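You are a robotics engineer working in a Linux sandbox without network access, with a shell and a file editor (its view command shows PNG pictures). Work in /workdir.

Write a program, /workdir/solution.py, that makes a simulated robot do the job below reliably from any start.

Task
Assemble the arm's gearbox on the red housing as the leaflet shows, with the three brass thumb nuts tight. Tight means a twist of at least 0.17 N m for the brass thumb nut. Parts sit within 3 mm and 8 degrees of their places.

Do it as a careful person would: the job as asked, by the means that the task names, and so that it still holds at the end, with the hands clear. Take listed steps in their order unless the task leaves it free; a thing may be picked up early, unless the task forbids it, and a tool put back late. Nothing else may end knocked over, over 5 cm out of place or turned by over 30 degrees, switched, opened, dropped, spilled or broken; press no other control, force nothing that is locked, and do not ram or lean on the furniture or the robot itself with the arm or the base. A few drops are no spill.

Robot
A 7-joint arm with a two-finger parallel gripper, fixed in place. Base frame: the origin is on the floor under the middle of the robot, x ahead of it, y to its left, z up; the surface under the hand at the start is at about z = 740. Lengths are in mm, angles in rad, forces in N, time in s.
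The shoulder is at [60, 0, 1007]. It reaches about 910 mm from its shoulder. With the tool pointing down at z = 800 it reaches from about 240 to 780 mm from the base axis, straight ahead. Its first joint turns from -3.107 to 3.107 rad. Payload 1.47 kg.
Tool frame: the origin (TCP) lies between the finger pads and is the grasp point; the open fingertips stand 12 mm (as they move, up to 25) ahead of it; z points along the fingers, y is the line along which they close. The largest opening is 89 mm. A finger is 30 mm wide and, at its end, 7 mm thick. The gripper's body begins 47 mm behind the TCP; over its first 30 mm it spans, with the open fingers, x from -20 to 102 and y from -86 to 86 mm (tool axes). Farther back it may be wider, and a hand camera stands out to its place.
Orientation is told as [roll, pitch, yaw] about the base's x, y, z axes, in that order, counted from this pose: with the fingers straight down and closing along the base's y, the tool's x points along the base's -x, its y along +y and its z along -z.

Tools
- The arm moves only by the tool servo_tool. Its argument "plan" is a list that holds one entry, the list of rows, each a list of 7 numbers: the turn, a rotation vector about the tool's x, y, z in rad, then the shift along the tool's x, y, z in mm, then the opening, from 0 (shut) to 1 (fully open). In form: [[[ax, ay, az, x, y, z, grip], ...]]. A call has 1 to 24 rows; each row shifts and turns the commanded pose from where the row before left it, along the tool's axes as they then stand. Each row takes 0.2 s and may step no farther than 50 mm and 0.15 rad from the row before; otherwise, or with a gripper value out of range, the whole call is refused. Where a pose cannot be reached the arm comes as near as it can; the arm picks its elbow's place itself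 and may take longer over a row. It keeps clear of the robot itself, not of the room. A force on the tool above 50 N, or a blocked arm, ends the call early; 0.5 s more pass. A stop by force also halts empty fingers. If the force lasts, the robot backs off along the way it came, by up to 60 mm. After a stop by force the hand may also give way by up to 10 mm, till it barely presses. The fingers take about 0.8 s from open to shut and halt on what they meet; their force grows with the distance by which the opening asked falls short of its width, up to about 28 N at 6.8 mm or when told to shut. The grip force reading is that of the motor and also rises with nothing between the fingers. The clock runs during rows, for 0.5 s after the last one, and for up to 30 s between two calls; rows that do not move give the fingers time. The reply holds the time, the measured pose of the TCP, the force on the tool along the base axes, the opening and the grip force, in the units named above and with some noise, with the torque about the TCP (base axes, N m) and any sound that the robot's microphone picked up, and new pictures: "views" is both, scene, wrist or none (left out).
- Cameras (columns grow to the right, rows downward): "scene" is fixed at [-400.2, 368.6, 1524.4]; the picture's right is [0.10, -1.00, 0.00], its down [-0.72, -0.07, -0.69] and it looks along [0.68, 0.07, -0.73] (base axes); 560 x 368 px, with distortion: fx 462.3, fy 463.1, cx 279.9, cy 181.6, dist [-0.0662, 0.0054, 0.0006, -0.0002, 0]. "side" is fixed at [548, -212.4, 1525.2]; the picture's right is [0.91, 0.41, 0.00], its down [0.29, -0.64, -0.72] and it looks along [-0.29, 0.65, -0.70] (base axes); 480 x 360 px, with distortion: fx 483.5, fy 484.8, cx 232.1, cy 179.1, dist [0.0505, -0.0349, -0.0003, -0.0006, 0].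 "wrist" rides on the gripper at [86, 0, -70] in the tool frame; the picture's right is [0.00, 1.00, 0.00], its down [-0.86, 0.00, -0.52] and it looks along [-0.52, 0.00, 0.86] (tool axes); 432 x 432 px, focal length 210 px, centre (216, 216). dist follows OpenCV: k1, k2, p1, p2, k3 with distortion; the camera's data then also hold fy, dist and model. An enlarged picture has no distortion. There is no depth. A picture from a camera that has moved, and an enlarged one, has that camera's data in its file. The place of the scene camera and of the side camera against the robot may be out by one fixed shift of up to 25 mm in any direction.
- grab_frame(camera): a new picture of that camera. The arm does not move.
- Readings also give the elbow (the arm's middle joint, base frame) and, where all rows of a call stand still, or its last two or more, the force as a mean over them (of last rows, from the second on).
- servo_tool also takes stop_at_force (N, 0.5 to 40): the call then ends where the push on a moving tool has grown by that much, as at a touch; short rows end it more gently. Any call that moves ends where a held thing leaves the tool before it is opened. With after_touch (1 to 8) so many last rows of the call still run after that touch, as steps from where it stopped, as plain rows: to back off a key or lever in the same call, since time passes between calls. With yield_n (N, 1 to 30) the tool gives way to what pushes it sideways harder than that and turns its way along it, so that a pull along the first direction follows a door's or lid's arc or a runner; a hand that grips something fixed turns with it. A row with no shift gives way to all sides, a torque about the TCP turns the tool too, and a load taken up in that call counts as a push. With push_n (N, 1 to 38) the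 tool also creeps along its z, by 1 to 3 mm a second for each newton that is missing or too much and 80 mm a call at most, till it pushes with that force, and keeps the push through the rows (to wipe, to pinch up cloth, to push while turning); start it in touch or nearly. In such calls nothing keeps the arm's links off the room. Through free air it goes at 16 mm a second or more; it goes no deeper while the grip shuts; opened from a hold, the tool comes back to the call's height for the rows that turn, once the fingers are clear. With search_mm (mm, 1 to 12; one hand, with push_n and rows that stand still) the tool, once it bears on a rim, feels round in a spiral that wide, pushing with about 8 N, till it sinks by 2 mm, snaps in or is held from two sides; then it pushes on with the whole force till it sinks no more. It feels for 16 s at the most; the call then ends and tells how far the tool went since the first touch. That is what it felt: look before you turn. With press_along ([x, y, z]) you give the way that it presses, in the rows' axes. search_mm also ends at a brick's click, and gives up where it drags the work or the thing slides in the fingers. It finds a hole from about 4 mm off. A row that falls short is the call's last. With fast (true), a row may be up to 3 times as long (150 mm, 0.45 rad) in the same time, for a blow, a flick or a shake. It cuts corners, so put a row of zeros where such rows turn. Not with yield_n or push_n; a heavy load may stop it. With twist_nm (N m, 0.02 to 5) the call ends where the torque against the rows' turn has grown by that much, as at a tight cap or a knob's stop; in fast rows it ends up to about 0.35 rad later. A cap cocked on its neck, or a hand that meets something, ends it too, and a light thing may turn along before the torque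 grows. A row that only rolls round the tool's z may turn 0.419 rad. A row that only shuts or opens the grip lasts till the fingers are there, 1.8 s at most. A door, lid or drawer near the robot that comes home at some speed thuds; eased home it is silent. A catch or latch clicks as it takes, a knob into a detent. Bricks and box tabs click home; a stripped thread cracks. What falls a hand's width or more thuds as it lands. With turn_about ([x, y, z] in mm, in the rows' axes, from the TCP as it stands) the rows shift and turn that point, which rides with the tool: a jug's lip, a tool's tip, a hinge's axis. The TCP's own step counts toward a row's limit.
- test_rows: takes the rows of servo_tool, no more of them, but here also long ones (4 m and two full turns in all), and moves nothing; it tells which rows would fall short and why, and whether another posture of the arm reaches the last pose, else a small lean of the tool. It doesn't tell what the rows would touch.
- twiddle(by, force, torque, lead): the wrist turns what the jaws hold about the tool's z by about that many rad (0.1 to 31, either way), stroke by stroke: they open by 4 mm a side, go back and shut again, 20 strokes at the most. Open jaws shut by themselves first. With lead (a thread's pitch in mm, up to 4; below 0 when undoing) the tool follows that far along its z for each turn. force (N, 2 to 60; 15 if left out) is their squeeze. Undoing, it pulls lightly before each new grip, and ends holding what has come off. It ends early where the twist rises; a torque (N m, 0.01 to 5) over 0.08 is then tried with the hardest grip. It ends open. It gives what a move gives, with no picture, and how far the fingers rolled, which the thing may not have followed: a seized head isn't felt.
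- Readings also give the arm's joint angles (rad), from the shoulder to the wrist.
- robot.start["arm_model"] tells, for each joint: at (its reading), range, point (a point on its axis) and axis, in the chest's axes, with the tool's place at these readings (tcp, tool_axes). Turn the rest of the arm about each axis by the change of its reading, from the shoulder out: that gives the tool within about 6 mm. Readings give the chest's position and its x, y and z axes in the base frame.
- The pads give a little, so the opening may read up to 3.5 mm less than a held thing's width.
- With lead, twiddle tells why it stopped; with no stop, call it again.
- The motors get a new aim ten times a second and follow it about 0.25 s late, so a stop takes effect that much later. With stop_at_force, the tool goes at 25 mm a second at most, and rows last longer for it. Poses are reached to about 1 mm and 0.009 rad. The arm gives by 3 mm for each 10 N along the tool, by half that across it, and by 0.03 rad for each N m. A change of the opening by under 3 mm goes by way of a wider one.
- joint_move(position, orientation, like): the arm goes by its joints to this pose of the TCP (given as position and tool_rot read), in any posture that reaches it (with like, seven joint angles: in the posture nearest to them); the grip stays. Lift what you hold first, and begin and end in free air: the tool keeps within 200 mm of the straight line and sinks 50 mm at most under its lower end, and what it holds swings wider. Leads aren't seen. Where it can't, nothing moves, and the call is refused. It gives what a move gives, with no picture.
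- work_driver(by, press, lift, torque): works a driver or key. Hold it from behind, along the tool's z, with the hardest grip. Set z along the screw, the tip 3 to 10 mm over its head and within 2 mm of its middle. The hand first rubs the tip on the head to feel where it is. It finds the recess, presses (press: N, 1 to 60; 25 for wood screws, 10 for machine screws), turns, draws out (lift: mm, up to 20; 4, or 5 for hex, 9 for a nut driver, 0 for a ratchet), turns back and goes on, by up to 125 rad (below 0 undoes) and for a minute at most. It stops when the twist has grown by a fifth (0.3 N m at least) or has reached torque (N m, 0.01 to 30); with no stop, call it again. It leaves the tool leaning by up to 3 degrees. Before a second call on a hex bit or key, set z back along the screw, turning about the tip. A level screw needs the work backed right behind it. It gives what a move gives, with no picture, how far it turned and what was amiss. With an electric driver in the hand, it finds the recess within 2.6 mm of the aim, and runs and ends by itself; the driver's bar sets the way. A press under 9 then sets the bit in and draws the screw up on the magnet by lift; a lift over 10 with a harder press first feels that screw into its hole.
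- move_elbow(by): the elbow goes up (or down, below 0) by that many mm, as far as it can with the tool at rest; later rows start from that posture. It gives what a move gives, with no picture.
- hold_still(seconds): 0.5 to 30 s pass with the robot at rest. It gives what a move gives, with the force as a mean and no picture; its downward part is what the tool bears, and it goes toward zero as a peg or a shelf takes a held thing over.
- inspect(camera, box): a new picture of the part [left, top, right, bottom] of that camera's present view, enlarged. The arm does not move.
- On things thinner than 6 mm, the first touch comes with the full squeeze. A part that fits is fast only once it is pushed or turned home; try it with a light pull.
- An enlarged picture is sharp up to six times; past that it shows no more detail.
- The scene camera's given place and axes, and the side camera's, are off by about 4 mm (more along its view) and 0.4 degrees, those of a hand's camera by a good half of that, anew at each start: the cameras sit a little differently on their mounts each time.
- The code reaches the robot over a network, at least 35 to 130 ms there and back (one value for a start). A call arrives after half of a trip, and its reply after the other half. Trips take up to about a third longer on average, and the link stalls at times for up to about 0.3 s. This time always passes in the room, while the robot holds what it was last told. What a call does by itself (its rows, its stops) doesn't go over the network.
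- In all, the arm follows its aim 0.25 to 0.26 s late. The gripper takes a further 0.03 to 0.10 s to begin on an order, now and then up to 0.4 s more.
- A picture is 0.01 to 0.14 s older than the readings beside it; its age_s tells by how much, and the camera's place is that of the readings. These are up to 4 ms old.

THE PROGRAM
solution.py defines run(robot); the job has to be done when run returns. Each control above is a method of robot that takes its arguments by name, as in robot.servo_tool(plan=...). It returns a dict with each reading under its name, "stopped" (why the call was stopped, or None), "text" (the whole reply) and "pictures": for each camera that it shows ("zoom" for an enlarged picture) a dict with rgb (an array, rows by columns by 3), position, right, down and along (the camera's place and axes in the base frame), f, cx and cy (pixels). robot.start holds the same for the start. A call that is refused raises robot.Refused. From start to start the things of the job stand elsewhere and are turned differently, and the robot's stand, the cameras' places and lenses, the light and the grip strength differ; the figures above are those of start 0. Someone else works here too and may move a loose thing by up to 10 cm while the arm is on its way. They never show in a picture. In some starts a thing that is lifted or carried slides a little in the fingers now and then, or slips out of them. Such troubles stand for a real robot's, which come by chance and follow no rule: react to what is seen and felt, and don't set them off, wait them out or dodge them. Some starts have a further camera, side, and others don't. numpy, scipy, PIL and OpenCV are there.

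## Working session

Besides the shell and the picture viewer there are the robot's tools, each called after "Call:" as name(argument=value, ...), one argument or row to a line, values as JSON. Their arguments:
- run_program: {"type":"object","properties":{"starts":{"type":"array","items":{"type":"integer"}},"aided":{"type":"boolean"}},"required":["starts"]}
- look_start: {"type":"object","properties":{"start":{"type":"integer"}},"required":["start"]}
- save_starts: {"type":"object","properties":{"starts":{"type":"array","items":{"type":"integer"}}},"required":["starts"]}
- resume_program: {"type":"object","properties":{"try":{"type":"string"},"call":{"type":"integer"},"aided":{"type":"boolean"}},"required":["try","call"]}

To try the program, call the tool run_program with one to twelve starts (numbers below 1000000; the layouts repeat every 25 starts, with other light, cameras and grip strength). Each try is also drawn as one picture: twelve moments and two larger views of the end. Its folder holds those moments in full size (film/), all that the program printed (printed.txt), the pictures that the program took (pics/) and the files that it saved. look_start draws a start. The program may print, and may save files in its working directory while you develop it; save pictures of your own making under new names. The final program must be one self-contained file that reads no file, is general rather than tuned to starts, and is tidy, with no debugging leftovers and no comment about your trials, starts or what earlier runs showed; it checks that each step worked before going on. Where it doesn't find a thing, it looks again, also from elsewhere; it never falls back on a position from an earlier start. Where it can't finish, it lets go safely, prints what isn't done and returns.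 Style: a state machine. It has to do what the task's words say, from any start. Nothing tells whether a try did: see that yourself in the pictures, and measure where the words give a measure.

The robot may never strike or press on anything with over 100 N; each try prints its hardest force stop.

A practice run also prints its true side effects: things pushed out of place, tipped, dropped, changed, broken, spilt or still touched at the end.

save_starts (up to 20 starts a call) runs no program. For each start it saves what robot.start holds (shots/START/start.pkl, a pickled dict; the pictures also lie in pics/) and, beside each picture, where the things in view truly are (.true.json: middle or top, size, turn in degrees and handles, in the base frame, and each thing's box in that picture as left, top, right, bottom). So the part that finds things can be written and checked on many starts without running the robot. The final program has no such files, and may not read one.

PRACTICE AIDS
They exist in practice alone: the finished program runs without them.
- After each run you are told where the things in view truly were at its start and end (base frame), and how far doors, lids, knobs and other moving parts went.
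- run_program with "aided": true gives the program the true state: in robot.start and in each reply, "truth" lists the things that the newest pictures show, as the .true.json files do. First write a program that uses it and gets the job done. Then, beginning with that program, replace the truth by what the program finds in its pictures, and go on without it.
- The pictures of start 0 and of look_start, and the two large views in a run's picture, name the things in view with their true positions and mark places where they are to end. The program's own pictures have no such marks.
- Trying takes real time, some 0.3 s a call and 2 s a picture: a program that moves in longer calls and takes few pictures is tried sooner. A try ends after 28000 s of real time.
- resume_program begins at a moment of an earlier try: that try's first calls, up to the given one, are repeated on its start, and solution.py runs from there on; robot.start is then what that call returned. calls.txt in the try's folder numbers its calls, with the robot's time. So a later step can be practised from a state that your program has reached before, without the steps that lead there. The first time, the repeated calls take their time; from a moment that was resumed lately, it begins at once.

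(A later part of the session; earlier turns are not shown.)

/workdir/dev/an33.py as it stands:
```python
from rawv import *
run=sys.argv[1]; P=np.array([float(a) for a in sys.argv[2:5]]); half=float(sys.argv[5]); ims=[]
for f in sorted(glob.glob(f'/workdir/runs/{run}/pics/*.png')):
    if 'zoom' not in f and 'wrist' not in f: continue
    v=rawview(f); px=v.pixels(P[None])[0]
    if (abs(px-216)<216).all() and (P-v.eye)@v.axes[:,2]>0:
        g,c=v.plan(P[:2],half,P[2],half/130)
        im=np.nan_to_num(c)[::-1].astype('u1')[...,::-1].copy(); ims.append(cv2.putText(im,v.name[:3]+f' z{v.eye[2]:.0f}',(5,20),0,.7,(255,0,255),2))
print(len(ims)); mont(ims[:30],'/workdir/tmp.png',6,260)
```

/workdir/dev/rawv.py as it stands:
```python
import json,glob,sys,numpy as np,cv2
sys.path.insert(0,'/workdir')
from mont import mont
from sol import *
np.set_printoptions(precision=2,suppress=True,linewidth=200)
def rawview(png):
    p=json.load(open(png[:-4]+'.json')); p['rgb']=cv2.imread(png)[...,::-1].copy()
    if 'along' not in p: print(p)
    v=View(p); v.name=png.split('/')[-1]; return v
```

Call:
run_program(
  starts=[162,163,164,165,166,167,168,169,170,171,172,173],
  aided=false,
)

```text
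start 162: the program ran to its end; ended at 1295 s after 406 calls; force stops 0; side effects: none; picture: runs/045_start162/film.png
truly, at the start (base frame, mm): brass cam middle [541.0, -311.0, 746.0], turned -52.0 degrees; ball bearing middle [655.0, -182.0, 746.0], turned -55.0 degrees; lobed disc middle [221.0, -288.0, 749.0], turned 153.0 degrees; roller middle [551.0, -194.0, 750.0], turned 75.0 degrees; roller middle [408.0, -115.0, 750.0], turned 95.0 degrees; roller middle [318.0, -177.0, 750.0], turned 40.0 degrees; roller middle [352.0, -256.0, 750.0], turned -118.0 degrees; roller middle [504.0, 37.0, 750.0], turned 3.0 degrees; roller middle [611.0, -67.0, 750.0], turned 101.0 degrees; roller middle [616.0, -202.0, 750.0], turned 56.0 degrees; output flange middle [114.0, -346.0, 764.0], turned -70.0 degrees; spoked cover middle [366.0, -427.0, 748.0], turned 64.0 degrees; brass thumb nut middle [370.0, -187.0, 747.0], turned -68.0 degrees; brass thumb nut middle [559.0, 13.0, 747.0], turned -25.0 degrees; brass thumb nut middle [472.0, -354.0, 747.0], turned 18.0 degrees
truly, at the end (base frame, mm): brass cam middle [442.0, -234.0, 804.0], turned -136.0 degrees; ball bearing middle [442.0, -235.0, 804.0], turned -83.0 degrees; lobed disc middle [442.0, -234.0, 807.0], turned -134.0 degrees; roller middle [449.0, -278.0, 808.0], turned 33.0 degrees; roller middle [487.0, -217.0, 808.0], turned 155.0 degrees; roller middle [459.0, -189.0, 808.0], turned -22.0 degrees; roller middle [411.0, -265.0, 808.0], turned -110.0 degrees; roller middle [398.0, -227.0, 808.0], turned 28.0 degrees; roller middle [419.0, -193.0, 808.0], turned 79.0 degrees; roller middle [483.0, -257.0, 808.0], turned -2.0 degrees; output flange middle [444.0, -232.0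, 824.0], turned -13.0 degrees; spoked cover middle [437.0, -234.0, 829.0], turned 105.0 degrees; brass thumb nut middle [460.0, -173.0, 833.0], turned -168.0 degrees; brass thumb nut middle [385.0, -248.0, 833.0], turned -92.0 degrees; brass thumb nut middle [487.0, -275.0, 833.0], turned 2.0 degrees
truly, parts that move: teal mailer left inner wall turns from 90 (shut) to 0 (open) degrees: -0 at the start, -0 to -0 on the way, -0 at the end
cam: a turn is off, so it is fitted anew
cam: it is not where it was

start 163: the program ran to its end; ended at 1182 s after 340 calls; force stops 0; side effects: none; picture: runs/045_start163/film.png
truly, at the start (base frame, mm): brass cam middle [111.0, 433.0, 746.0], turned 122.0 degrees; ball bearing middle [291.0, 478.0, 746.0], turned 146.0 degrees; lobed disc middle [258.0, 355.0, 749.0], turned -20.0 degrees; roller middle [401.0, 285.0, 750.0], turned 47.0 degrees; roller middle [242.0, 582.0, 750.0], turned 143.0 degrees; roller middle [255.0, 223.0, 750.0], turned -63.0 degrees; roller middle [493.0, 451.0, 750.0], turned 1.0 degrees; roller middle [18.0, 469.0, 750.0], turned 44.0 degrees; roller middle [215.0, 443.0, 750.0], turned -6.0 degrees; roller middle [342.0, 531.0, 750.0], turned -75.0 degrees; output flange middle [455.0, 128.0, 764.0], turned 95.0 degrees; spoked cover middle [601.0, 285.0, 748.0], turned 50.0 degrees; brass thumb nut middle [398.0, 553.0, 747.0], turned 51.0 degrees; brass thumb nut middle [521.0, 403.0, 747.0], turned -36.0 degrees; brass thumb nut middle [105.0, 523.0, 747.0], turned -89.0 degrees
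truly, at the end (base frame, mm): brass cam middle [375.0, 372.0, 804.0], turned -46.0 degrees; ball bearing middle [375.0, 372.0, 804.0], turned 113.0 degrees; lobed disc middle [376.0, 372.0, 807.0], turned -45.0 degrees; roller middle [406.0, 341.0, 808.0], turned 48.0 degrees; roller middle [335.0, 349.0, 808.0], turned 123.0 degrees; roller middle [330.0, 388.0, 808.0], turned -113.0 degrees; roller middle [419.0, 378.0, 808.0], turned 30.0 degrees; roller middle [368.0, 328.0, 808.0], turned -58.0 degrees; roller middle [358.0, 417.0, 808.0], turned -2.0 degrees; roller middle [398.0, 413.0, 808.0], turned -120.0 degrees; output flange middle [373.0, 373.0, 824.0], turned 135.0 degrees; spoked cover middle [366.0, 376.0, 829.0], turned 75.0 degrees; brass thumb nut middle [314.0, 389.0, 833.0], turned -115.0 degrees; brass thumb nut middle [416.0, 416.0, 833.0], turned -50.0 degrees; brass thumb nut middle [389.0, 314.0, 833.0], turned -165.0 degrees
truly, parts that move: teal mailer left inner wall turns from 90 (shut) to 0 (open) degrees: -0 at the start, -0 to -0 on the way, -0 at the end
flange: the fingers did not close on it

start 164: the program ran to its end; ended at 1154 s after 345 calls; force stops 0; side effects: none; picture: runs/045_start164/film.png
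truly, at the start (base frame, mm): brass cam middle [479.0, 238.0, 746.0], turned 4.0 degrees; ball bearing middle [249.0, 384.0, 746.0], turned 39.0 degrees; lobed disc middle [437.0, 144.0, 749.0], turned -125.0 degrees; roller middle [418.0, 252.0, 750.0], turned -177.0 degrees; roller middle [308.0, 426.0, 750.0], turned 114.0 degrees; roller middle [521.0, 215.0, 750.0], turned 20.0 degrees; roller middle [450.0, 430.0, 750.0], turned -6.0 degrees; roller middle [383.0, 274.0, 750.0], turned 35.0 degrees; roller middle [466.0, 598.0, 750.0], turned -95.0 degrees; roller middle [382.0, 460.0, 750.0], turned -76.0 degrees; output flange middle [570.0, 60.0, 764.0], turned 111.0 degrees; spoked cover middle [591.0, 274.0, 748.0], turned -48.0 degrees; brass thumb nut middle [536.0, 484.0, 747.0], turned -95.0 degrees; brass thumb nut middle [386.0, 603.0, 747.0], turned 4.0 degrees; brass thumb nut middle [196.0, 434.0, 747.0], turned -63.0 degrees; teal mailer left inner wall middle [690.0, 2.0, 741.0], turned to -0.0 degrees (shut 90.0, open 0.0)
truly, at the end (base frame, mm): brass cam middle [482.0, 336.0, 804.0], turned -45.0 degrees; ball bearing middle [482.0, 336.0, 804.0], turned 17.0 degrees; lobed disc middle [482.0, 337.0, 807.0], turned -44.0 degrees; roller middle [436.0, 353.0, 808.0], turned 139.0 degrees; roller middle [440.0, 313.0, 808.0], turned 93.0 degrees; roller middle [512.0, 305.0, 808.0], turned 72.0 degrees; roller middle [525.0, 343.0, 808.0], turned -100.0 degrees; roller middle [464.0, 381.0, 808.0], turned -86.0 degrees; roller middle [475.0, 292.0, 808.0], turned -162.0 degrees; roller middle [504.0, 377.0, 808.0], turned -120.0 degrees; output flange middle [479.0, 338.0, 824.0], turned 136.0 degrees; spoked cover middle [485.0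, 344.0, 829.0], turned -45.0 degrees; brass thumb nut middle [523.0, 381.0, 833.0], turned -167.0 degrees; brass thumb nut middle [495.0, 279.0, 833.0], turned -66.0 degrees; brass thumb nut middle [420.0, 354.0, 833.0], turned -123.0 degrees; teal mailer left inner wall middle [690.0, 2.0, 741.0], turned to -0.0 degrees (shut 90.0, open 0.0)
truly, parts that move: teal mailer left inner wall turns from 90 (shut) to 0 (open) degrees: -0 at the start, -0 to -0 on the way, -0 at the end

start 165: the program ran to its end; ended at 1158 s after 355 calls; force stops 0; side effects: none; picture: runs/045_start165/film.png
truly, at the start (base frame, mm): brass cam middle [76.0, 448.0, 746.0], turned 138.0 degrees; ball bearing middle [179.0, 504.0, 746.0], turned -60.0 degrees; lobed disc middle [224.0, 378.0, 749.0], turned 47.0 degrees; roller middle [-11.0, 516.0, 750.0], turned 41.0 degrees; roller middle [106.0, 558.0, 750.0], turned -105.0 degrees; roller middle [375.0, 280.0, 750.0], turned -124.0 degrees; roller middle [386.0, 575.0, 750.0], turned 52.0 degrees; roller middle [281.0, 594.0, 750.0], turned 107.0 degrees; roller middle [30.0, 583.0, 750.0], turned -14.0 degrees; roller middle [350.0, 638.0, 750.0], turned 151.0 degrees; output flange middle [424.0, 428.0, 764.0], turned 78.0 degrees; spoked cover middle [598.0, 307.0, 748.0], turned 134.0 degrees; brass thumb nut middle [184.0, 683.0, 747.0], turned -37.0 degrees; brass thumb nut middle [302.0, 552.0, 747.0], turned 46.0 degrees; brass thumb nut middle [214.0, 745.0, 747.0], turned -124.0 degrees; folded club t-shirt middle [-158.0, 708.0, 771.0], turned -44.0 degrees
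truly, at the end (base frame, mm): brass cam middle [305.0, 442.0, 804.0], turned -46.0 degrees; ball bearing middle [305.0, 442.0, 804.0], turned -108.0 degrees; lobed disc middle [305.0, 442.0, 807.0], turned 15.0 degrees; roller middle [298.0, 398.0, 808.0], turned 89.0 degrees; roller middle [259.0, 459.0, 808.0], turned 166.0 degrees; roller middle [335.0, 411.0, 808.0], turned -49.0 degrees; roller middle [349.0, 449.0, 808.0], turned -15.0 degrees; roller middle [327.0, 483.0, 808.0], turned 33.0 degrees; roller middle [263.0, 420.0, 808.0], turned -51.0 degrees; roller middle [287.0, 487.0, 808.0], turned 45.0 degrees; output flange middle [303.0, 444.0, 824.0], turned 75.0 degrees; spoked cover middle [305.0, 437.0, 829.0], turned -165.0 degrees; brass thumb nut middle [244.0, 460.0, 833.0], turned -76.0 degrees; brass thumb nut middle [346.0, 487.0, 833.0], turned 5.0 degrees; brass thumb nut middle [318.0, 385.0, 833.0], turned -180.0 degrees; folded club t-shirt middle [-158.0, 708.0, 771.0], turned -44.0 degrees
truly, parts that move: teal mailer left inner wall turns from 90 (shut) to 0 (open) degrees: -0 at the start, -0 to -0 on the way, -0 at the end; teal mailer left lid wing turns from 90 (shut) to 0 (open) degrees: 0 at the start, 0 to 0 on the way, 0 at the end
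cam: it slipped out of the fingers

start 166: the program ran to its end; ended at 1397 s after 399 calls; force stops 0; side effects: none; picture: runs/045_start166/film.png
truly, at the start (base frame, mm): brass cam middle [301.0, 236.0, 746.0], turned 43.0 degrees; ball bearing middle [62.0, 495.0, 746.0], turned 113.0 degrees; lobed disc middle [418.0, 144.0, 749.0], turned 8.0 degrees; roller middle [475.0, 392.0, 750.0], turned 108.0 degrees; roller middle [301.0, 510.0, 750.0], turned -25.0 degrees; roller middle [215.0, 621.0, 750.0], turned 23.0 degrees; roller middle [181.0, 538.0, 750.0], turned 113.0 degrees; roller middle [226.0, 460.0, 750.0], turned 131.0 degrees; roller middle [323.0, 307.0, 750.0], turned 82.0 degrees; roller middle [149.0, 617.0, 750.0], turned -38.0 degrees; output flange middle [503.0, 49.0, 764.0], turned 138.0 degrees; spoked cover middle [639.0, 193.0, 748.0], turned -128.0 degrees; brass thumb nut middle [453.0, 449.0, 747.0], turned 41.0 degrees; brass thumb nut middle [238.0, 550.0, 747.0], turned -122.0 degrees; brass thumb nut middle [152.0, 451.0, 747.0], turned -166.0 degrees; leaflet middle [526.0, 618.0, 873.0], turned -46.0 degrees
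truly, at the end (base frame, mm): brass cam middle [376.0, 371.0, 804.0], turned -45.0 degrees; ball bearing middle [375.0, 371.0, 804.0], turned 80.0 degrees; lobed disc middle [375.0, 371.0, 807.0], turned -44.0 degrees; roller middle [406.0, 341.0, 808.0], turned -166.0 degrees; roller middle [398.0, 412.0, 808.0], turned -77.0 degrees; roller middle [334.0, 349.0, 808.0], turned 1.0 degrees; roller middle [330.0, 389.0, 808.0], turned 36.0 degrees; roller middle [358.0, 416.0, 808.0], turned 135.0 degrees; roller middle [419.0, 378.0, 808.0], turned 16.0 degrees; roller middle [368.0, 327.0, 808.0], turned -127.0 degrees; output flange middle [373.0, 373.0, 824.0], turned 135.0 degrees; spoked cover middle [376.0, 366.0, 829.0], turned -165.0 degrees; brass thumb nut middle [416.0, 416.0, 833.0], turned 57.0 degrees; brass thumb nut middle [389.0, 314.0, 833.0], turned 169.0 degrees; brass thumb nut middle [314.0, 389.0, 833.0], turned 119.0 degrees; leaflet middle [526.0, 618.0, 873.0], turned -46.0 degrees
truly, parts that move: teal mailer left inner wall turns from 90 (shut) to 0 (open) degrees: -0 at the start, -0 to -0 on the way, -0 at the end; teal mailer left lid wing turns from 90 (shut) to 0 (open) degrees: 0 at the start, 0 to 0 on the way, 0 at the end
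cam: a turn is off, so it is fitted anew
disc: it is not where it was

start 167: the program ran to its end; ended at 1272 s after 363 calls; force stops 0; side effects: none; picture: runs/045_start167/film.png
truly, at the start (base frame, mm): brass cam middle [401.0, -650.0, 746.0], turned -117.0 degrees; ball bearing middle [372.0, -402.0, 746.0], turned -87.0 degrees; lobed disc middle [13.0, -401.0, 749.0], turned -144.0 degrees; roller middle [310.0, -536.0, 750.0], turned -56.0 degrees; roller middle [342.0, -696.0, 750.0], turned 57.0 degrees; roller middle [166.0, -686.0, 750.0], turned -105.0 degrees; roller middle [114.0, -704.0, 750.0], turned 161.0 degrees; roller middle [197.0, -633.0, 750.0], turned -158.0 degrees; roller middle [213.0, -678.0, 750.0], turned 39.0 degrees; roller middle [350.0, -446.0, 750.0], turned 125.0 degrees; output flange middle [-109.0, -376.0, 764.0], turned 36.0 degrees; spoked cover middle [-52.0, -582.0, 748.0], turned -41.0 degrees; brass thumb nut middle [69.0, -583.0, 747.0], turned 127.0 degrees; brass thumb nut middle [102.0, -359.0, 747.0], turned 94.0 degrees; brass thumb nut middle [184.0, -416.0, 747.0], turned 45.0 degrees
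truly, at the end (base frame, mm): brass cam middle [147.0, -528.0, 804.0], turned 179.0 degrees; ball bearing middle [148.0, -528.0, 804.0], turned -93.0 degrees; lobed disc middle [147.0, -528.0, 807.0], turned 121.0 degrees; roller middle [191.0, -548.0, 808.0], turned -46.0 degrees; roller middle [121.0, -492.0, 808.0], turned 112.0 degrees; roller middle [122.0, -564.0, 808.0], turned -174.0 degrees; roller middle [160.0, -483.0, 808.0], turned 43.0 degrees; roller middle [104.0, -528.0, 808.0], turned -99.0 degrees; roller middle [160.0, -573.0, 808.0], turned -39.0 degrees; roller middle [192.0, -508.0, 808.0], turned 47.0 degrees; output flange middle [150.0, -528.0, 824.0], turned 60.0 degrees; spoked cover middle [157.0, -524.0, 829.0], turned -60.0 degrees; brass thumb nut middle [150.0, -589.0, 833.0], turned 167.0 degrees; brass thumb nut middle [97.0, -497.0, 833.0], turned 77.0 degrees; brass thumb nut middle [203.0, -498.0, 833.0], turned -93.0 degrees
truly, parts that move: teal mailer left inner wall turns from 90 (shut) to 0 (open) degrees: -0 at the start, -0 to -0 on the way, -0 at the end

start 168: the program ran to its end; ended at 1181 s after 348 calls; force stops 0; side effects: none; picture: runs/045_start168/film.png
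truly, at the start (base frame, mm): brass cam middle [528.0, 139.0, 746.0], turned -77.0 degrees; ball bearing middle [445.0, 465.0, 746.0], turned 82.0 degrees; lobed disc middle [387.0, 90.0, 749.0], turned 14.0 degrees; roller middle [415.0, 401.0, 750.0], turned -116.0 degrees; roller middle [391.0, 437.0, 750.0], turned 107.0 degrees; roller middle [676.0, 285.0, 750.0], turned 67.0 degrees; roller middle [478.0, 322.0, 750.0], turned 7.0 degrees; roller middle [387.0, 267.0, 750.0], turned -47.0 degrees; roller middle [444.0, 511.0, 750.0], turned 170.0 degrees; roller middle [394.0, 497.0, 750.0], turned 3.0 degrees; output flange middle [645.0, 115.0, 764.0], turned -74.0 degrees; spoked cover middle [640.0, -60.0, 748.0], turned -129.0 degrees; brass thumb nut middle [580.0, 428.0, 747.0], turned 177.0 degrees; brass thumb nut middle [542.0, 358.0, 747.0], turned 146.0 degrees; brass thumb nut middle [609.0, 315.0, 747.0], turned -21.0 degrees; teal mailer left inner wall middle [439.0, -136.0, 741.0], turned to -0.0 degrees (shut 90.0, open 0.0)
truly, at the end (base frame, mm): brass cam middle [528.0, 247.0, 804.0], turned -90.0 degrees; ball bearing middle [528.0, 247.0, 804.0], turned 53.0 degrees; lobed disc middle [529.0, 247.0, 807.0], turned 30.0 degrees; roller middle [548.0, 291.0, 808.0], turned -171.0 degrees; roller middle [508.0, 291.0, 808.0], turned 7.0 degrees; roller middle [564.0, 222.0, 808.0], turned 3.0 degrees; roller middle [573.0, 260.0, 808.0], turned -83.0 degrees; roller middle [528.0, 204.0, 808.0], turned -13.0 degrees; roller middle [492.0, 222.0, 808.0], turned -166.0 degrees; roller middle [483.0, 260.0, 808.0], turned -35.0 degrees; output flange middle [528.0, 251.0, 824.0], turned -91.0 degrees; spoked cover middle [537.0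, 250.0, 829.0], turned -90.0 degrees; brass thumb nut middle [498.0, 197.0, 833.0], turned 129.0 degrees; brass thumb nut middle [497.0, 303.0, 833.0], turned 59.0 degrees; brass thumb nut middle [589.0, 250.0, 833.0], turned -61.0 degrees; teal mailer left inner wall middle [439.0, -136.0, 741.0], turned to -0.0 degrees (shut 90.0, open 0.0)
truly, parts that move: teal mailer left inner wall turns from 90 (shut) to 0 (open) degrees: -0 at the start, -0 to -0 on the way, -0 at the end; teal mailer left lid wing turns from 90 (shut) to 0 (open) degrees: 0 at the start, 0 to 0 on the way, 0 at the end
cam: it is not where it was

start 169: the program ran to its end; ended at 1317 s after 414 calls; force stops 0; side effects: none; picture: runs/045_start169/film.png
truly, at the start (base frame, mm): brass cam middle [495.0, 354.0, 746.0], turned 20.0 degrees; ball bearing middle [326.0, 219.0, 746.0], turned 112.0 degrees; lobed disc middle [316.0, -26.0, 749.0], turned 61.0 degrees; roller middle [513.0, -59.0, 750.0], turned -108.0 degrees; roller middle [351.0, 85.0, 750.0], turned -177.0 degrees; roller middle [324.0, 386.0, 750.0], turned 4.0 degrees; roller middle [466.0, 259.0, 750.0], turned -136.0 degrees; roller middle [483.0, 190.0, 750.0], turned -171.0 degrees; roller middle [534.0, 37.0, 750.0], turned -25.0 degrees; roller middle [627.0, 308.0, 750.0], turned 154.0 degrees; output flange middle [424.0, -152.0, 764.0], turned -131.0 degrees; spoked cover middle [558.0, -178.0, 748.0], turned -172.0 degrees; brass thumb nut middle [702.0, 323.0, 747.0], turned -122.0 degrees; brass thumb nut middle [409.0, 392.0, 747.0], turned -89.0 degrees; brass thumb nut middle [410.0, 252.0, 747.0], turned 160.0 degrees; folded club t-shirt middle [338.0, 613.0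, 771.0], turned -89.0 degrees
truly, at the end (base frame, mm): brass cam middle [478.0, 97.0, 804.0], turned -90.0 degrees; ball bearing middle [478.0, 98.0, 804.0], turned 86.0 degrees; lobed disc middle [478.0, 98.0, 807.0], turned 91.0 degrees; roller middle [458.0, 142.0, 808.0], turned -149.0 degrees; roller middle [498.0, 142.0, 808.0], turned -156.0 degrees; roller middle [442.0, 72.0, 808.0], turned 25.0 degrees; roller middle [523.0, 111.0, 808.0], turned 164.0 degrees; roller middle [478.0, 54.0, 808.0], turned -148.0 degrees; roller middle [433.0, 111.0, 808.0], turned 142.0 degrees; output flange middle [478.0, 100.0, 824.0], turned -87.0 degrees; spoked cover middle [474.0, 93.0, 829.0], turned 150.0 degrees; brass thumb nut middle [447.0, 47.0, 833.0], turned 173.0 degrees; brass thumb nut middle [447.0, 153.0, 833.0], turned -150.0 degrees; brass thumb nut middle [539.0, 100.0, 833.0], turned 63.0 degrees; folded club t-shirt middle [338.0, 613.0, 771.0], turned -89.0 degrees; folded club t-shirt middle [341.0, 617.0, 750.0], turned -91.0 degrees
truly, parts that move: teal mailer left inner wall turns from 90 (shut) to 0 (open) degrees: -0 at the start, -0 to -0 on the way, -0 at the end; teal mailer left wall top turns from 90 (shut) to 0 (open) degrees: -0 at the start, -0 to -0 on the way, -0 at the end; teal mailer left lid wing turns from 90 (shut) to 0 (open) degrees: 0 at the start, 0 to 0 on the way, 0 at the end
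cam: it slipped out of the fingers
nut: it slipped out of the fingers

start 170: the program ran to its end; ended at 1391 s after 442 calls; force stops 0; side effects: none; picture: runs/045_start170/film.png
truly, at the start (base frame, mm): brass cam middle [310.0, 345.0, 746.0], turned -28.0 degrees; ball bearing middle [288.0, 607.0, 746.0], turned -151.0 degrees; lobed disc middle [447.0, 177.0, 749.0], turned 82.0 degrees; roller middle [318.0, 414.0, 750.0], turned -106.0 degrees; roller middle [355.0, 323.0, 750.0], turned -61.0 degrees; roller middle [478.0, 501.0, 750.0], turned -160.0 degrees; roller middle [389.0, 291.0, 750.0], turned 78.0 degrees; roller middle [457.0, 754.0, 750.0], turned 111.0 degrees; roller middle [399.0, 762.0, 750.0], turned -80.0 degrees; roller middle [199.0, 404.0, 750.0], turned 107.0 degrees; output flange middle [521.0, 96.0, 764.0], turned 124.0 degrees; spoked cover middle [572.0, 346.0, 748.0], turned 12.0 degrees; brass thumb nut middle [258.0, 693.0, 747.0], turned -14.0 degrees; brass thumb nut middle [409.0, 522.0, 747.0], turned 70.0 degrees; brass thumb nut middle [447.0, 571.0, 747.0], turned -144.0 degrees
truly, at the end (base frame, mm): brass cam middle [411.0, 407.0, 804.0], turned -46.0 degrees; ball bearing middle [411.0, 407.0, 804.0], turned -173.0 degrees; lobed disc middle [410.0, 406.0, 807.0], turned 75.0 degrees; roller middle [433.0, 448.0, 808.0], turned -91.0 degrees; roller middle [393.0, 452.0, 808.0], turned -30.0 degrees; roller middle [454.0, 414.0, 808.0], turned -180.0 degrees; roller middle [441.0, 376.0, 808.0], turned 101.0 degrees; roller middle [403.0, 363.0, 808.0], turned 136.0 degrees; roller middle [370.0, 384.0, 808.0], turned -94.0 degrees; roller middle [365.0, 424.0, 808.0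], turned 38.0 degrees; output flange middle [408.0, 409.0, 824.0], turned 135.0 degrees; spoked cover middle [401.0, 411.0, 829.0], turned 75.0 degrees; brass thumb nut middle [424.0, 350.0, 833.0], turned -75.0 degrees; brass thumb nut middle [452.0, 452.0, 833.0], turned 42.0 degrees; brass thumb nut middle [350.0, 424.0, 833.0], turned 137.0 degrees
truly, parts that move: teal mailer left inner wall turns from 90 (shut) to 0 (open) degrees: -0 at the start, -0 to -0 on the way, -0 at the end; teal mailer left front ear turns from 90 (shut) to 0 (open) degrees: -0 at the start, -0 to -0 on the way, -0 at the end; teal mailer left lid wing turns from 90 (shut) to 0 (open) degrees: 0 at the start, 0 to 0 on the way, 0 at the end
cam: it does not go in
cam: it is not where it was
roller: it is not where it was

start 171: the program ran to its end; ended at 1202 s after 380 calls; force stops 0; side effects: none; picture: runs/045_start171/film.png
truly, at the start (base frame, mm): brass cam middle [107.0, 565.0, 746.0], turned 162.0 degrees; ball bearing middle [57.0, 583.0, 746.0], turned 22.0 degrees; lobed disc middle [314.0, 404.0, 749.0], turned 1.0 degrees; roller middle [463.0, 586.0, 750.0], turned 42.0 degrees; roller middle [461.0, 332.0, 750.0], turned 14.0 degrees; roller middle [327.0, 741.0, 750.0], turned -173.0 degrees; roller middle [350.0, 700.0, 750.0], turned -53.0 degrees; roller middle [430.0, 617.0, 750.0], turned 79.0 degrees; roller middle [145.0, 635.0, 750.0], turned -147.0 degrees; roller middle [287.0, 665.0, 750.0], turned 167.0 degrees; output flange middle [499.0, 236.0, 764.0], turned 134.0 degrees; spoked cover middle [643.0, 363.0, 748.0], turned 45.0 degrees; brass thumb nut middle [502.0, 429.0, 747.0], turned 21.0 degrees; brass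 thumb nut middle [165.0, 469.0, 747.0], turned -99.0 degrees; brass thumb nut middle [206.0, 543.0, 747.0], turned 48.0 degrees
truly, at the end (base frame, mm): brass cam middle [411.0, 478.0, 804.0], turned -46.0 degrees; ball bearing middle [410.0, 478.0, 804.0], turned -3.0 degrees; lobed disc middle [411.0, 478.0, 807.0], turned 75.0 degrees; roller middle [454.0, 485.0, 808.0], turned -32.0 degrees; roller middle [442.0, 447.0, 808.0], turned 93.0 degrees; roller middle [404.0, 434.0, 808.0], turned 112.0 degrees; roller middle [365.0, 494.0, 808.0], turned -123.0 degrees; roller middle [434.0, 518.0, 808.0], turned 34.0 degrees; roller middle [370.0, 455.0, 808.0], turned -174.0 degrees; roller middle [394.0, 523.0, 808.0], turned 176.0 degrees; output flange middle [409.0, 480.0, 824.0], turned 135.0 degrees; spoked cover middle [401.0, 481.0, 829.0], turned 76.0 degrees; brass thumb nut middle [452.0, 523.0, 833.0], turned 44.0 degrees; brass thumb nut middle [424.0, 420.0, 833.0], turned -154.0 degrees; brass thumb nut middle [350.0, 495.0, 833.0], turned 6.0 degrees
truly, parts that move: teal mailer left inner wall turns from 90 (shut) to 0 (open) degrees: -0 at the start, -0 to -0 on the way, -0 at the end
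bearing: it is not where it was

start 172: the program ran to its end; ended at 1315 s after 395 calls; force stops 0; side effects: none; picture: runs/045_start172/film.png
truly, at the start (base frame, mm): brass cam middle [372.0, -557.0, 746.0], turned 155.0 degrees; ball bearing middle [84.0, -616.0, 746.0], turned -56.0 degrees; lobed disc middle [87.0, -427.0, 749.0], turned 62.0 degrees; roller middle [314.0, -365.0, 750.0], turned -110.0 degrees; roller middle [279.0, -416.0, 750.0], turned -4.0 degrees; roller middle [508.0, -609.0, 750.0], turned 115.0 degrees; roller middle [326.0, -632.0, 750.0], turned -167.0 degrees; roller middle [234.0, -391.0, 750.0], turned -107.0 degrees; roller middle [273.0, -629.0, 750.0], turned 94.0 degrees; roller middle [286.0, -483.0, 750.0], turned -40.0 degrees; output flange middle [-149.0, -349.0, 764.0], turned -64.0 degrees; spoked cover middle [-33.0, -638.0, 748.0], turned 1.0 degrees; brass thumb nut middle [418.0, -563.0, 747.0], turned 24.0 degrees; brass thumb nut middle [402.0, -673.0, 747.0], turned -7.0 degrees; brass thumb nut middle [164.0, -686.0, 747.0], turned -59.0 degrees
truly, at the end (base frame, mm): brass cam middle [197.0, -528.0, 804.0], turned 179.0 degrees; ball bearing middle [197.0, -529.0, 804.0], turned -42.0 degrees; lobed disc middle [197.0, -528.0, 807.0], turned 60.0 degrees; roller middle [210.0, -483.0, 808.0], turned -117.0 degrees; roller middle [241.0, -548.0, 808.0], turned 12.0 degrees; roller middle [171.0, -492.0, 808.0], turned 173.0 degrees; roller middle [210.0, -573.0, 808.0], turned 142.0 degrees; roller middle [241.0, -508.0, 808.0], turned 178.0 degrees; roller middle [171.0, -564.0, 808.0], turned 103.0 degrees; roller middle [154.0, -528.0, 808.0], turned -80.0 degrees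; output flange middle [200.0, -528.0, 824.0], turned -60.0 degrees; spoked cover middle [193.0, -524.0, 829.0], turned 60.0 degrees; brass thumb nut middle [253.0, -498.0, 833.0], turned -17.0 degrees; brass thumb nut middle [147.0, -498.0, 833.0], turned -40.0 degrees; brass thumb nut middle [200.0, -589.0, 833.0], turned 78.0 degrees
truly, parts that move: teal mailer left inner wall turns from 90 (shut) to 0 (open) degrees: -0 at the start, -0 to -0 on the way, -0 at the end; teal mailer left lid wing turns from 90 (shut) to 0 (open) degrees: 0 at the start, 0 to 0 on the way, 0 at the end
disc: a turn is off, so it is fitted anew
roller: it is not where it was

start 173: the program ran to its end; ended at 1457 s after 511 calls; force stops 0; side effects: none; picture: runs/045_start173/film.png
truly, at the start (base frame, mm): brass cam middle [282.0, 232.0, 746.0], turned -3.0 degrees; ball bearing middle [481.0, 388.0, 746.0], turned 108.0 degrees; lobed disc middle [523.0, -56.0, 749.0], turned 0.0 degrees; roller middle [448.0, 330.0, 750.0], turned -109.0 degrees; roller middle [611.0, 196.0, 750.0], turned 121.0 degrees; roller middle [703.0, 376.0, 750.0], turned -2.0 degrees; roller middle [554.0, 446.0, 750.0], turned 39.0 degrees; roller middle [319.0, 276.0, 750.0], turned -79.0 degrees; roller middle [492.0, 444.0, 750.0], turned 16.0 degrees; roller middle [436.0, 417.0, 750.0], turned -18.0 degrees; output flange middle [399.0, -88.0, 764.0], turned 105.0 degrees; spoked cover middle [353.0, 123.0, 748.0], turned 107.0 degrees; brass thumb nut middle [457.0, 497.0, 747.0], turned 71.0 degrees; brass thumb nut middle [403.0, 281.0, 747.0], turned 88.0 degrees; brass thumb nut middle [698.0, 478.0, 747.0], turned -67.0 degrees; folded club t-shirt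 middle [338.0, 713.0, 771.0], turned -89.0 degrees
truly, at the end (base frame, mm): brass cam middle [478.0, 197.0, 804.0], turned -91.0 degrees; ball bearing middle [478.0, 197.0, 804.0], turned 113.0 degrees; lobed disc middle [478.0, 197.0, 807.0], turned 30.0 degrees; roller middle [514.0, 172.0, 808.0], turned -175.0 degrees; roller middle [478.0, 154.0, 808.0], turned -7.0 degrees; roller middle [442.0, 172.0, 808.0], turned 37.0 degrees; roller middle [433.0, 210.0, 808.0], turned 9.0 degrees; roller middle [523.0, 210.0, 808.0], turned 140.0 degrees; roller middle [458.0, 242.0, 808.0], turned 101.0 degrees; roller middle [498.0, 242.0, 808.0], turned -37.0 degrees; output flange middle [478.0, 201.0, 824.0], turned 151.0 degrees; spoked cover middle [475.0, 193.0, 829.0], turned 150.0 degrees; brass thumb nut middle [447.0, 253.0, 833.0], turned 22.0 degrees; brass thumb nut middle [539.0, 200.0, 833.0], turned 6.0 degrees; brass thumb nut middle [447.0, 147.0, 833.0], turned -139.0 degrees; folded club t-shirt middle [338.0, 713.0, 771.0], turned -89.0 degrees
truly, parts that move: teal mailer left inner wall turns from 90 (shut) to 0 (open) degrees: -0 at the start, -0 to -0 on the way, -0 at the end; teal mailer left outer wall turns from 90 (shut) to 0 (open) degrees: -0 at the start, -0 to -0 on the way, -0 at the end; teal mailer left front ear turns from 90 (shut) to 0 (open) degrees: -0 at the start, -0 to -0 on the way, -0 at the end; teal mailer left lid wing turns from 90 (shut) to 0 (open) degrees: 0 at the start, 0 to 0 on the way, 0 at the end
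roller: it slipped out of the fingers
nut: it is not where it was
nut: it slipped out of the fingers
nut: it slipped out of the fingers
```

```bash
cd /workdir/dev; cat ../runs/045_start169/printed.txt; OMP_NUM_THREADS=1 timeout 500 python3 an33.py 045_start169 514 72 815 30; ls ../runs/045_start169/pics | wc -l
```

```text
cam: it slipped out of the fingers
nut: it slipped out of the fingers
25
228
```

View /workdir/runs/045_start169/film.png

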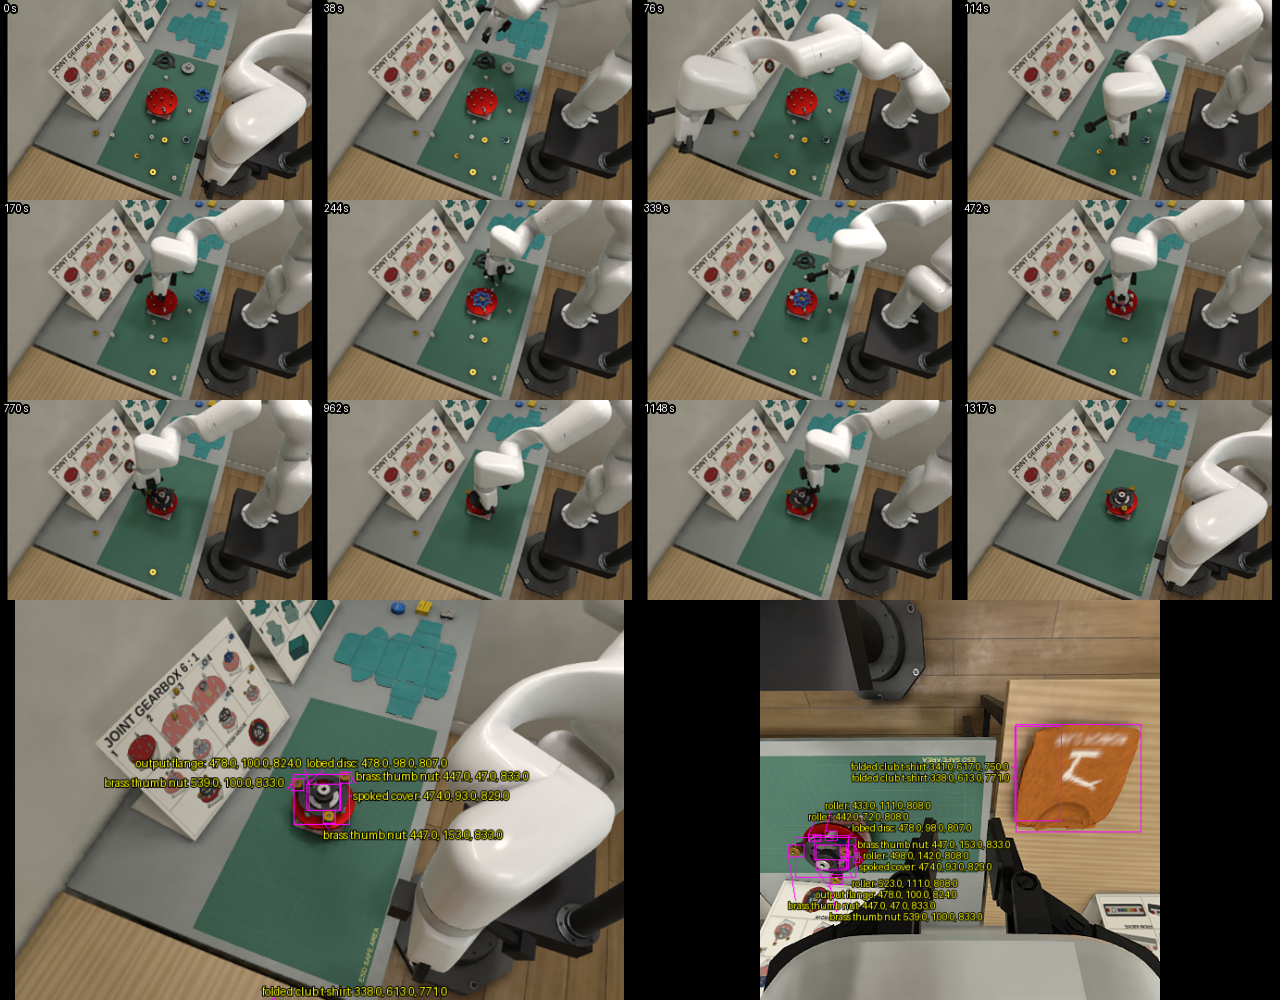

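View /workdir/tmp.png

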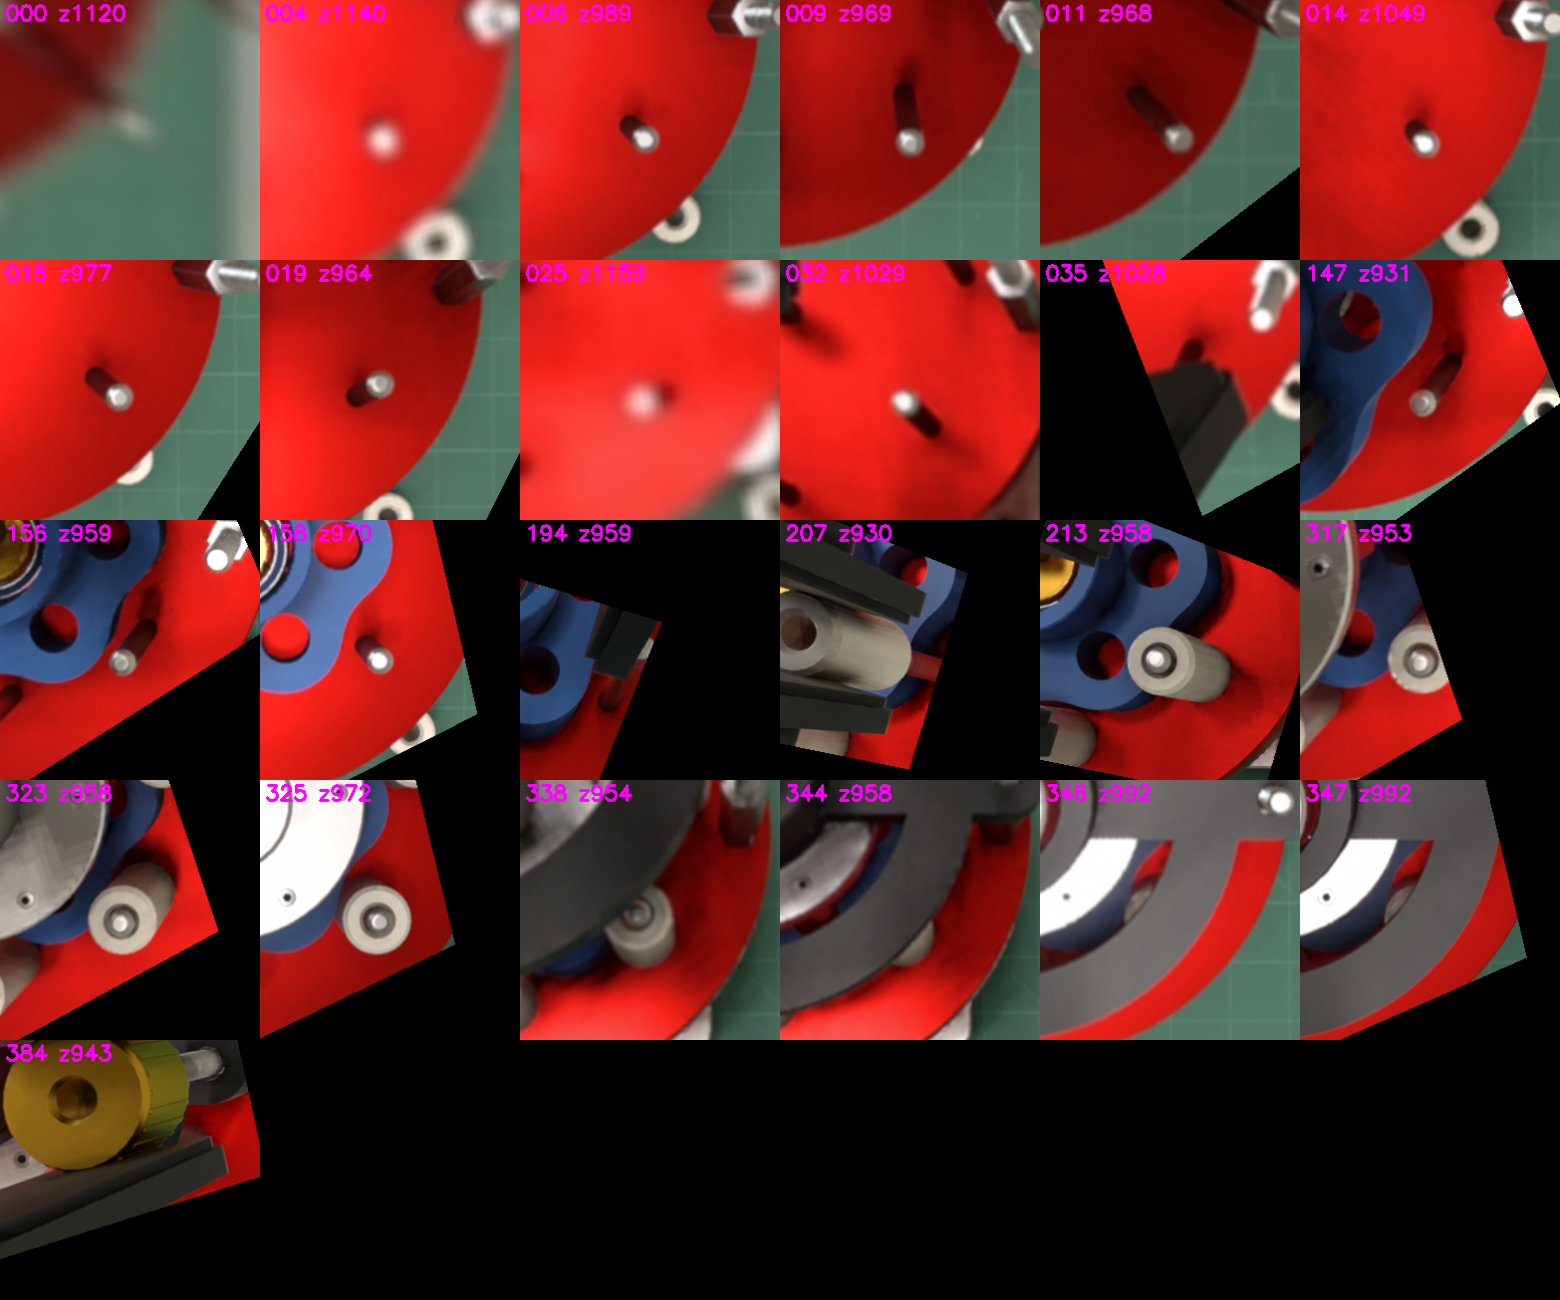

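```bash
cd /workdir; ls runs/045_start169; tail -n 32 runs/045_start169/calls.txt | cut -c1-260; grep -n "TIGHT\|def tighten" solution.py; sed -n '/def tighten/,/def release/p' solution.py | head -70
```

```text
calls.txt
film
film.png
pics
printed.txt
solution.py
383 1051.2 s servo_tool
384 1052.8 s servo_tool
385 1056.5 s servo_tool
386 1059.3 s servo_tool
387 1060.3 s servo_tool
388 1062.0 s servo_tool
389 1063.3 s servo_tool
390 1066.1 s servo_tool
391 1066.1 s inspect
392 1067.8 s servo_tool
393 1069.4 s servo_tool
394 1069.5 s inspect
395 1072.1 s servo_tool
396 1073.3 s servo_tool
397 1074.9 s servo_tool
398 1080.4 s servo_tool
399 1082.8 s servo_tool
400 1082.9 s inspect
401 1084.8 s servo_tool
402 1088.1 s servo_tool
403 1147.8 s twiddle
404 1216.6 s twiddle
405 1238.0 s twiddle
406 1249.4 s twiddle
407 1265.4 s twiddle
408 1283.5 s twiddle
409 1305.8 s twiddle
410 1307.1 s servo_tool
411 1308.7 s servo_tool
412 1308.8 s inspect
413 1314.2 s servo_tool
414 1317.4 s servo_tool
1783:    def tighten(self):
    def tighten(self):
        """Runs the nut down till the twist rises, then gives it a few firm strokes."""
        arm = self.arm

        def twist(by, torque):
            reply = arm.call("twiddle", by=by, force=20, torque=torque, lead=THREAD_PITCH)
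            return "torque asked for" in (reply["stopped"] or "")

        arm.holding = 0.0
        snug = any(twist(31, SNUG_TORQUE) for _ in range(5))
        self.twisted = snug and sum(twist(3, torque) for torque in FIRM_TORQUES) > 0
        arm.resync()
        arm.grip = arm.width / FULL_OPENING
        return self.release

    def release(self):
```

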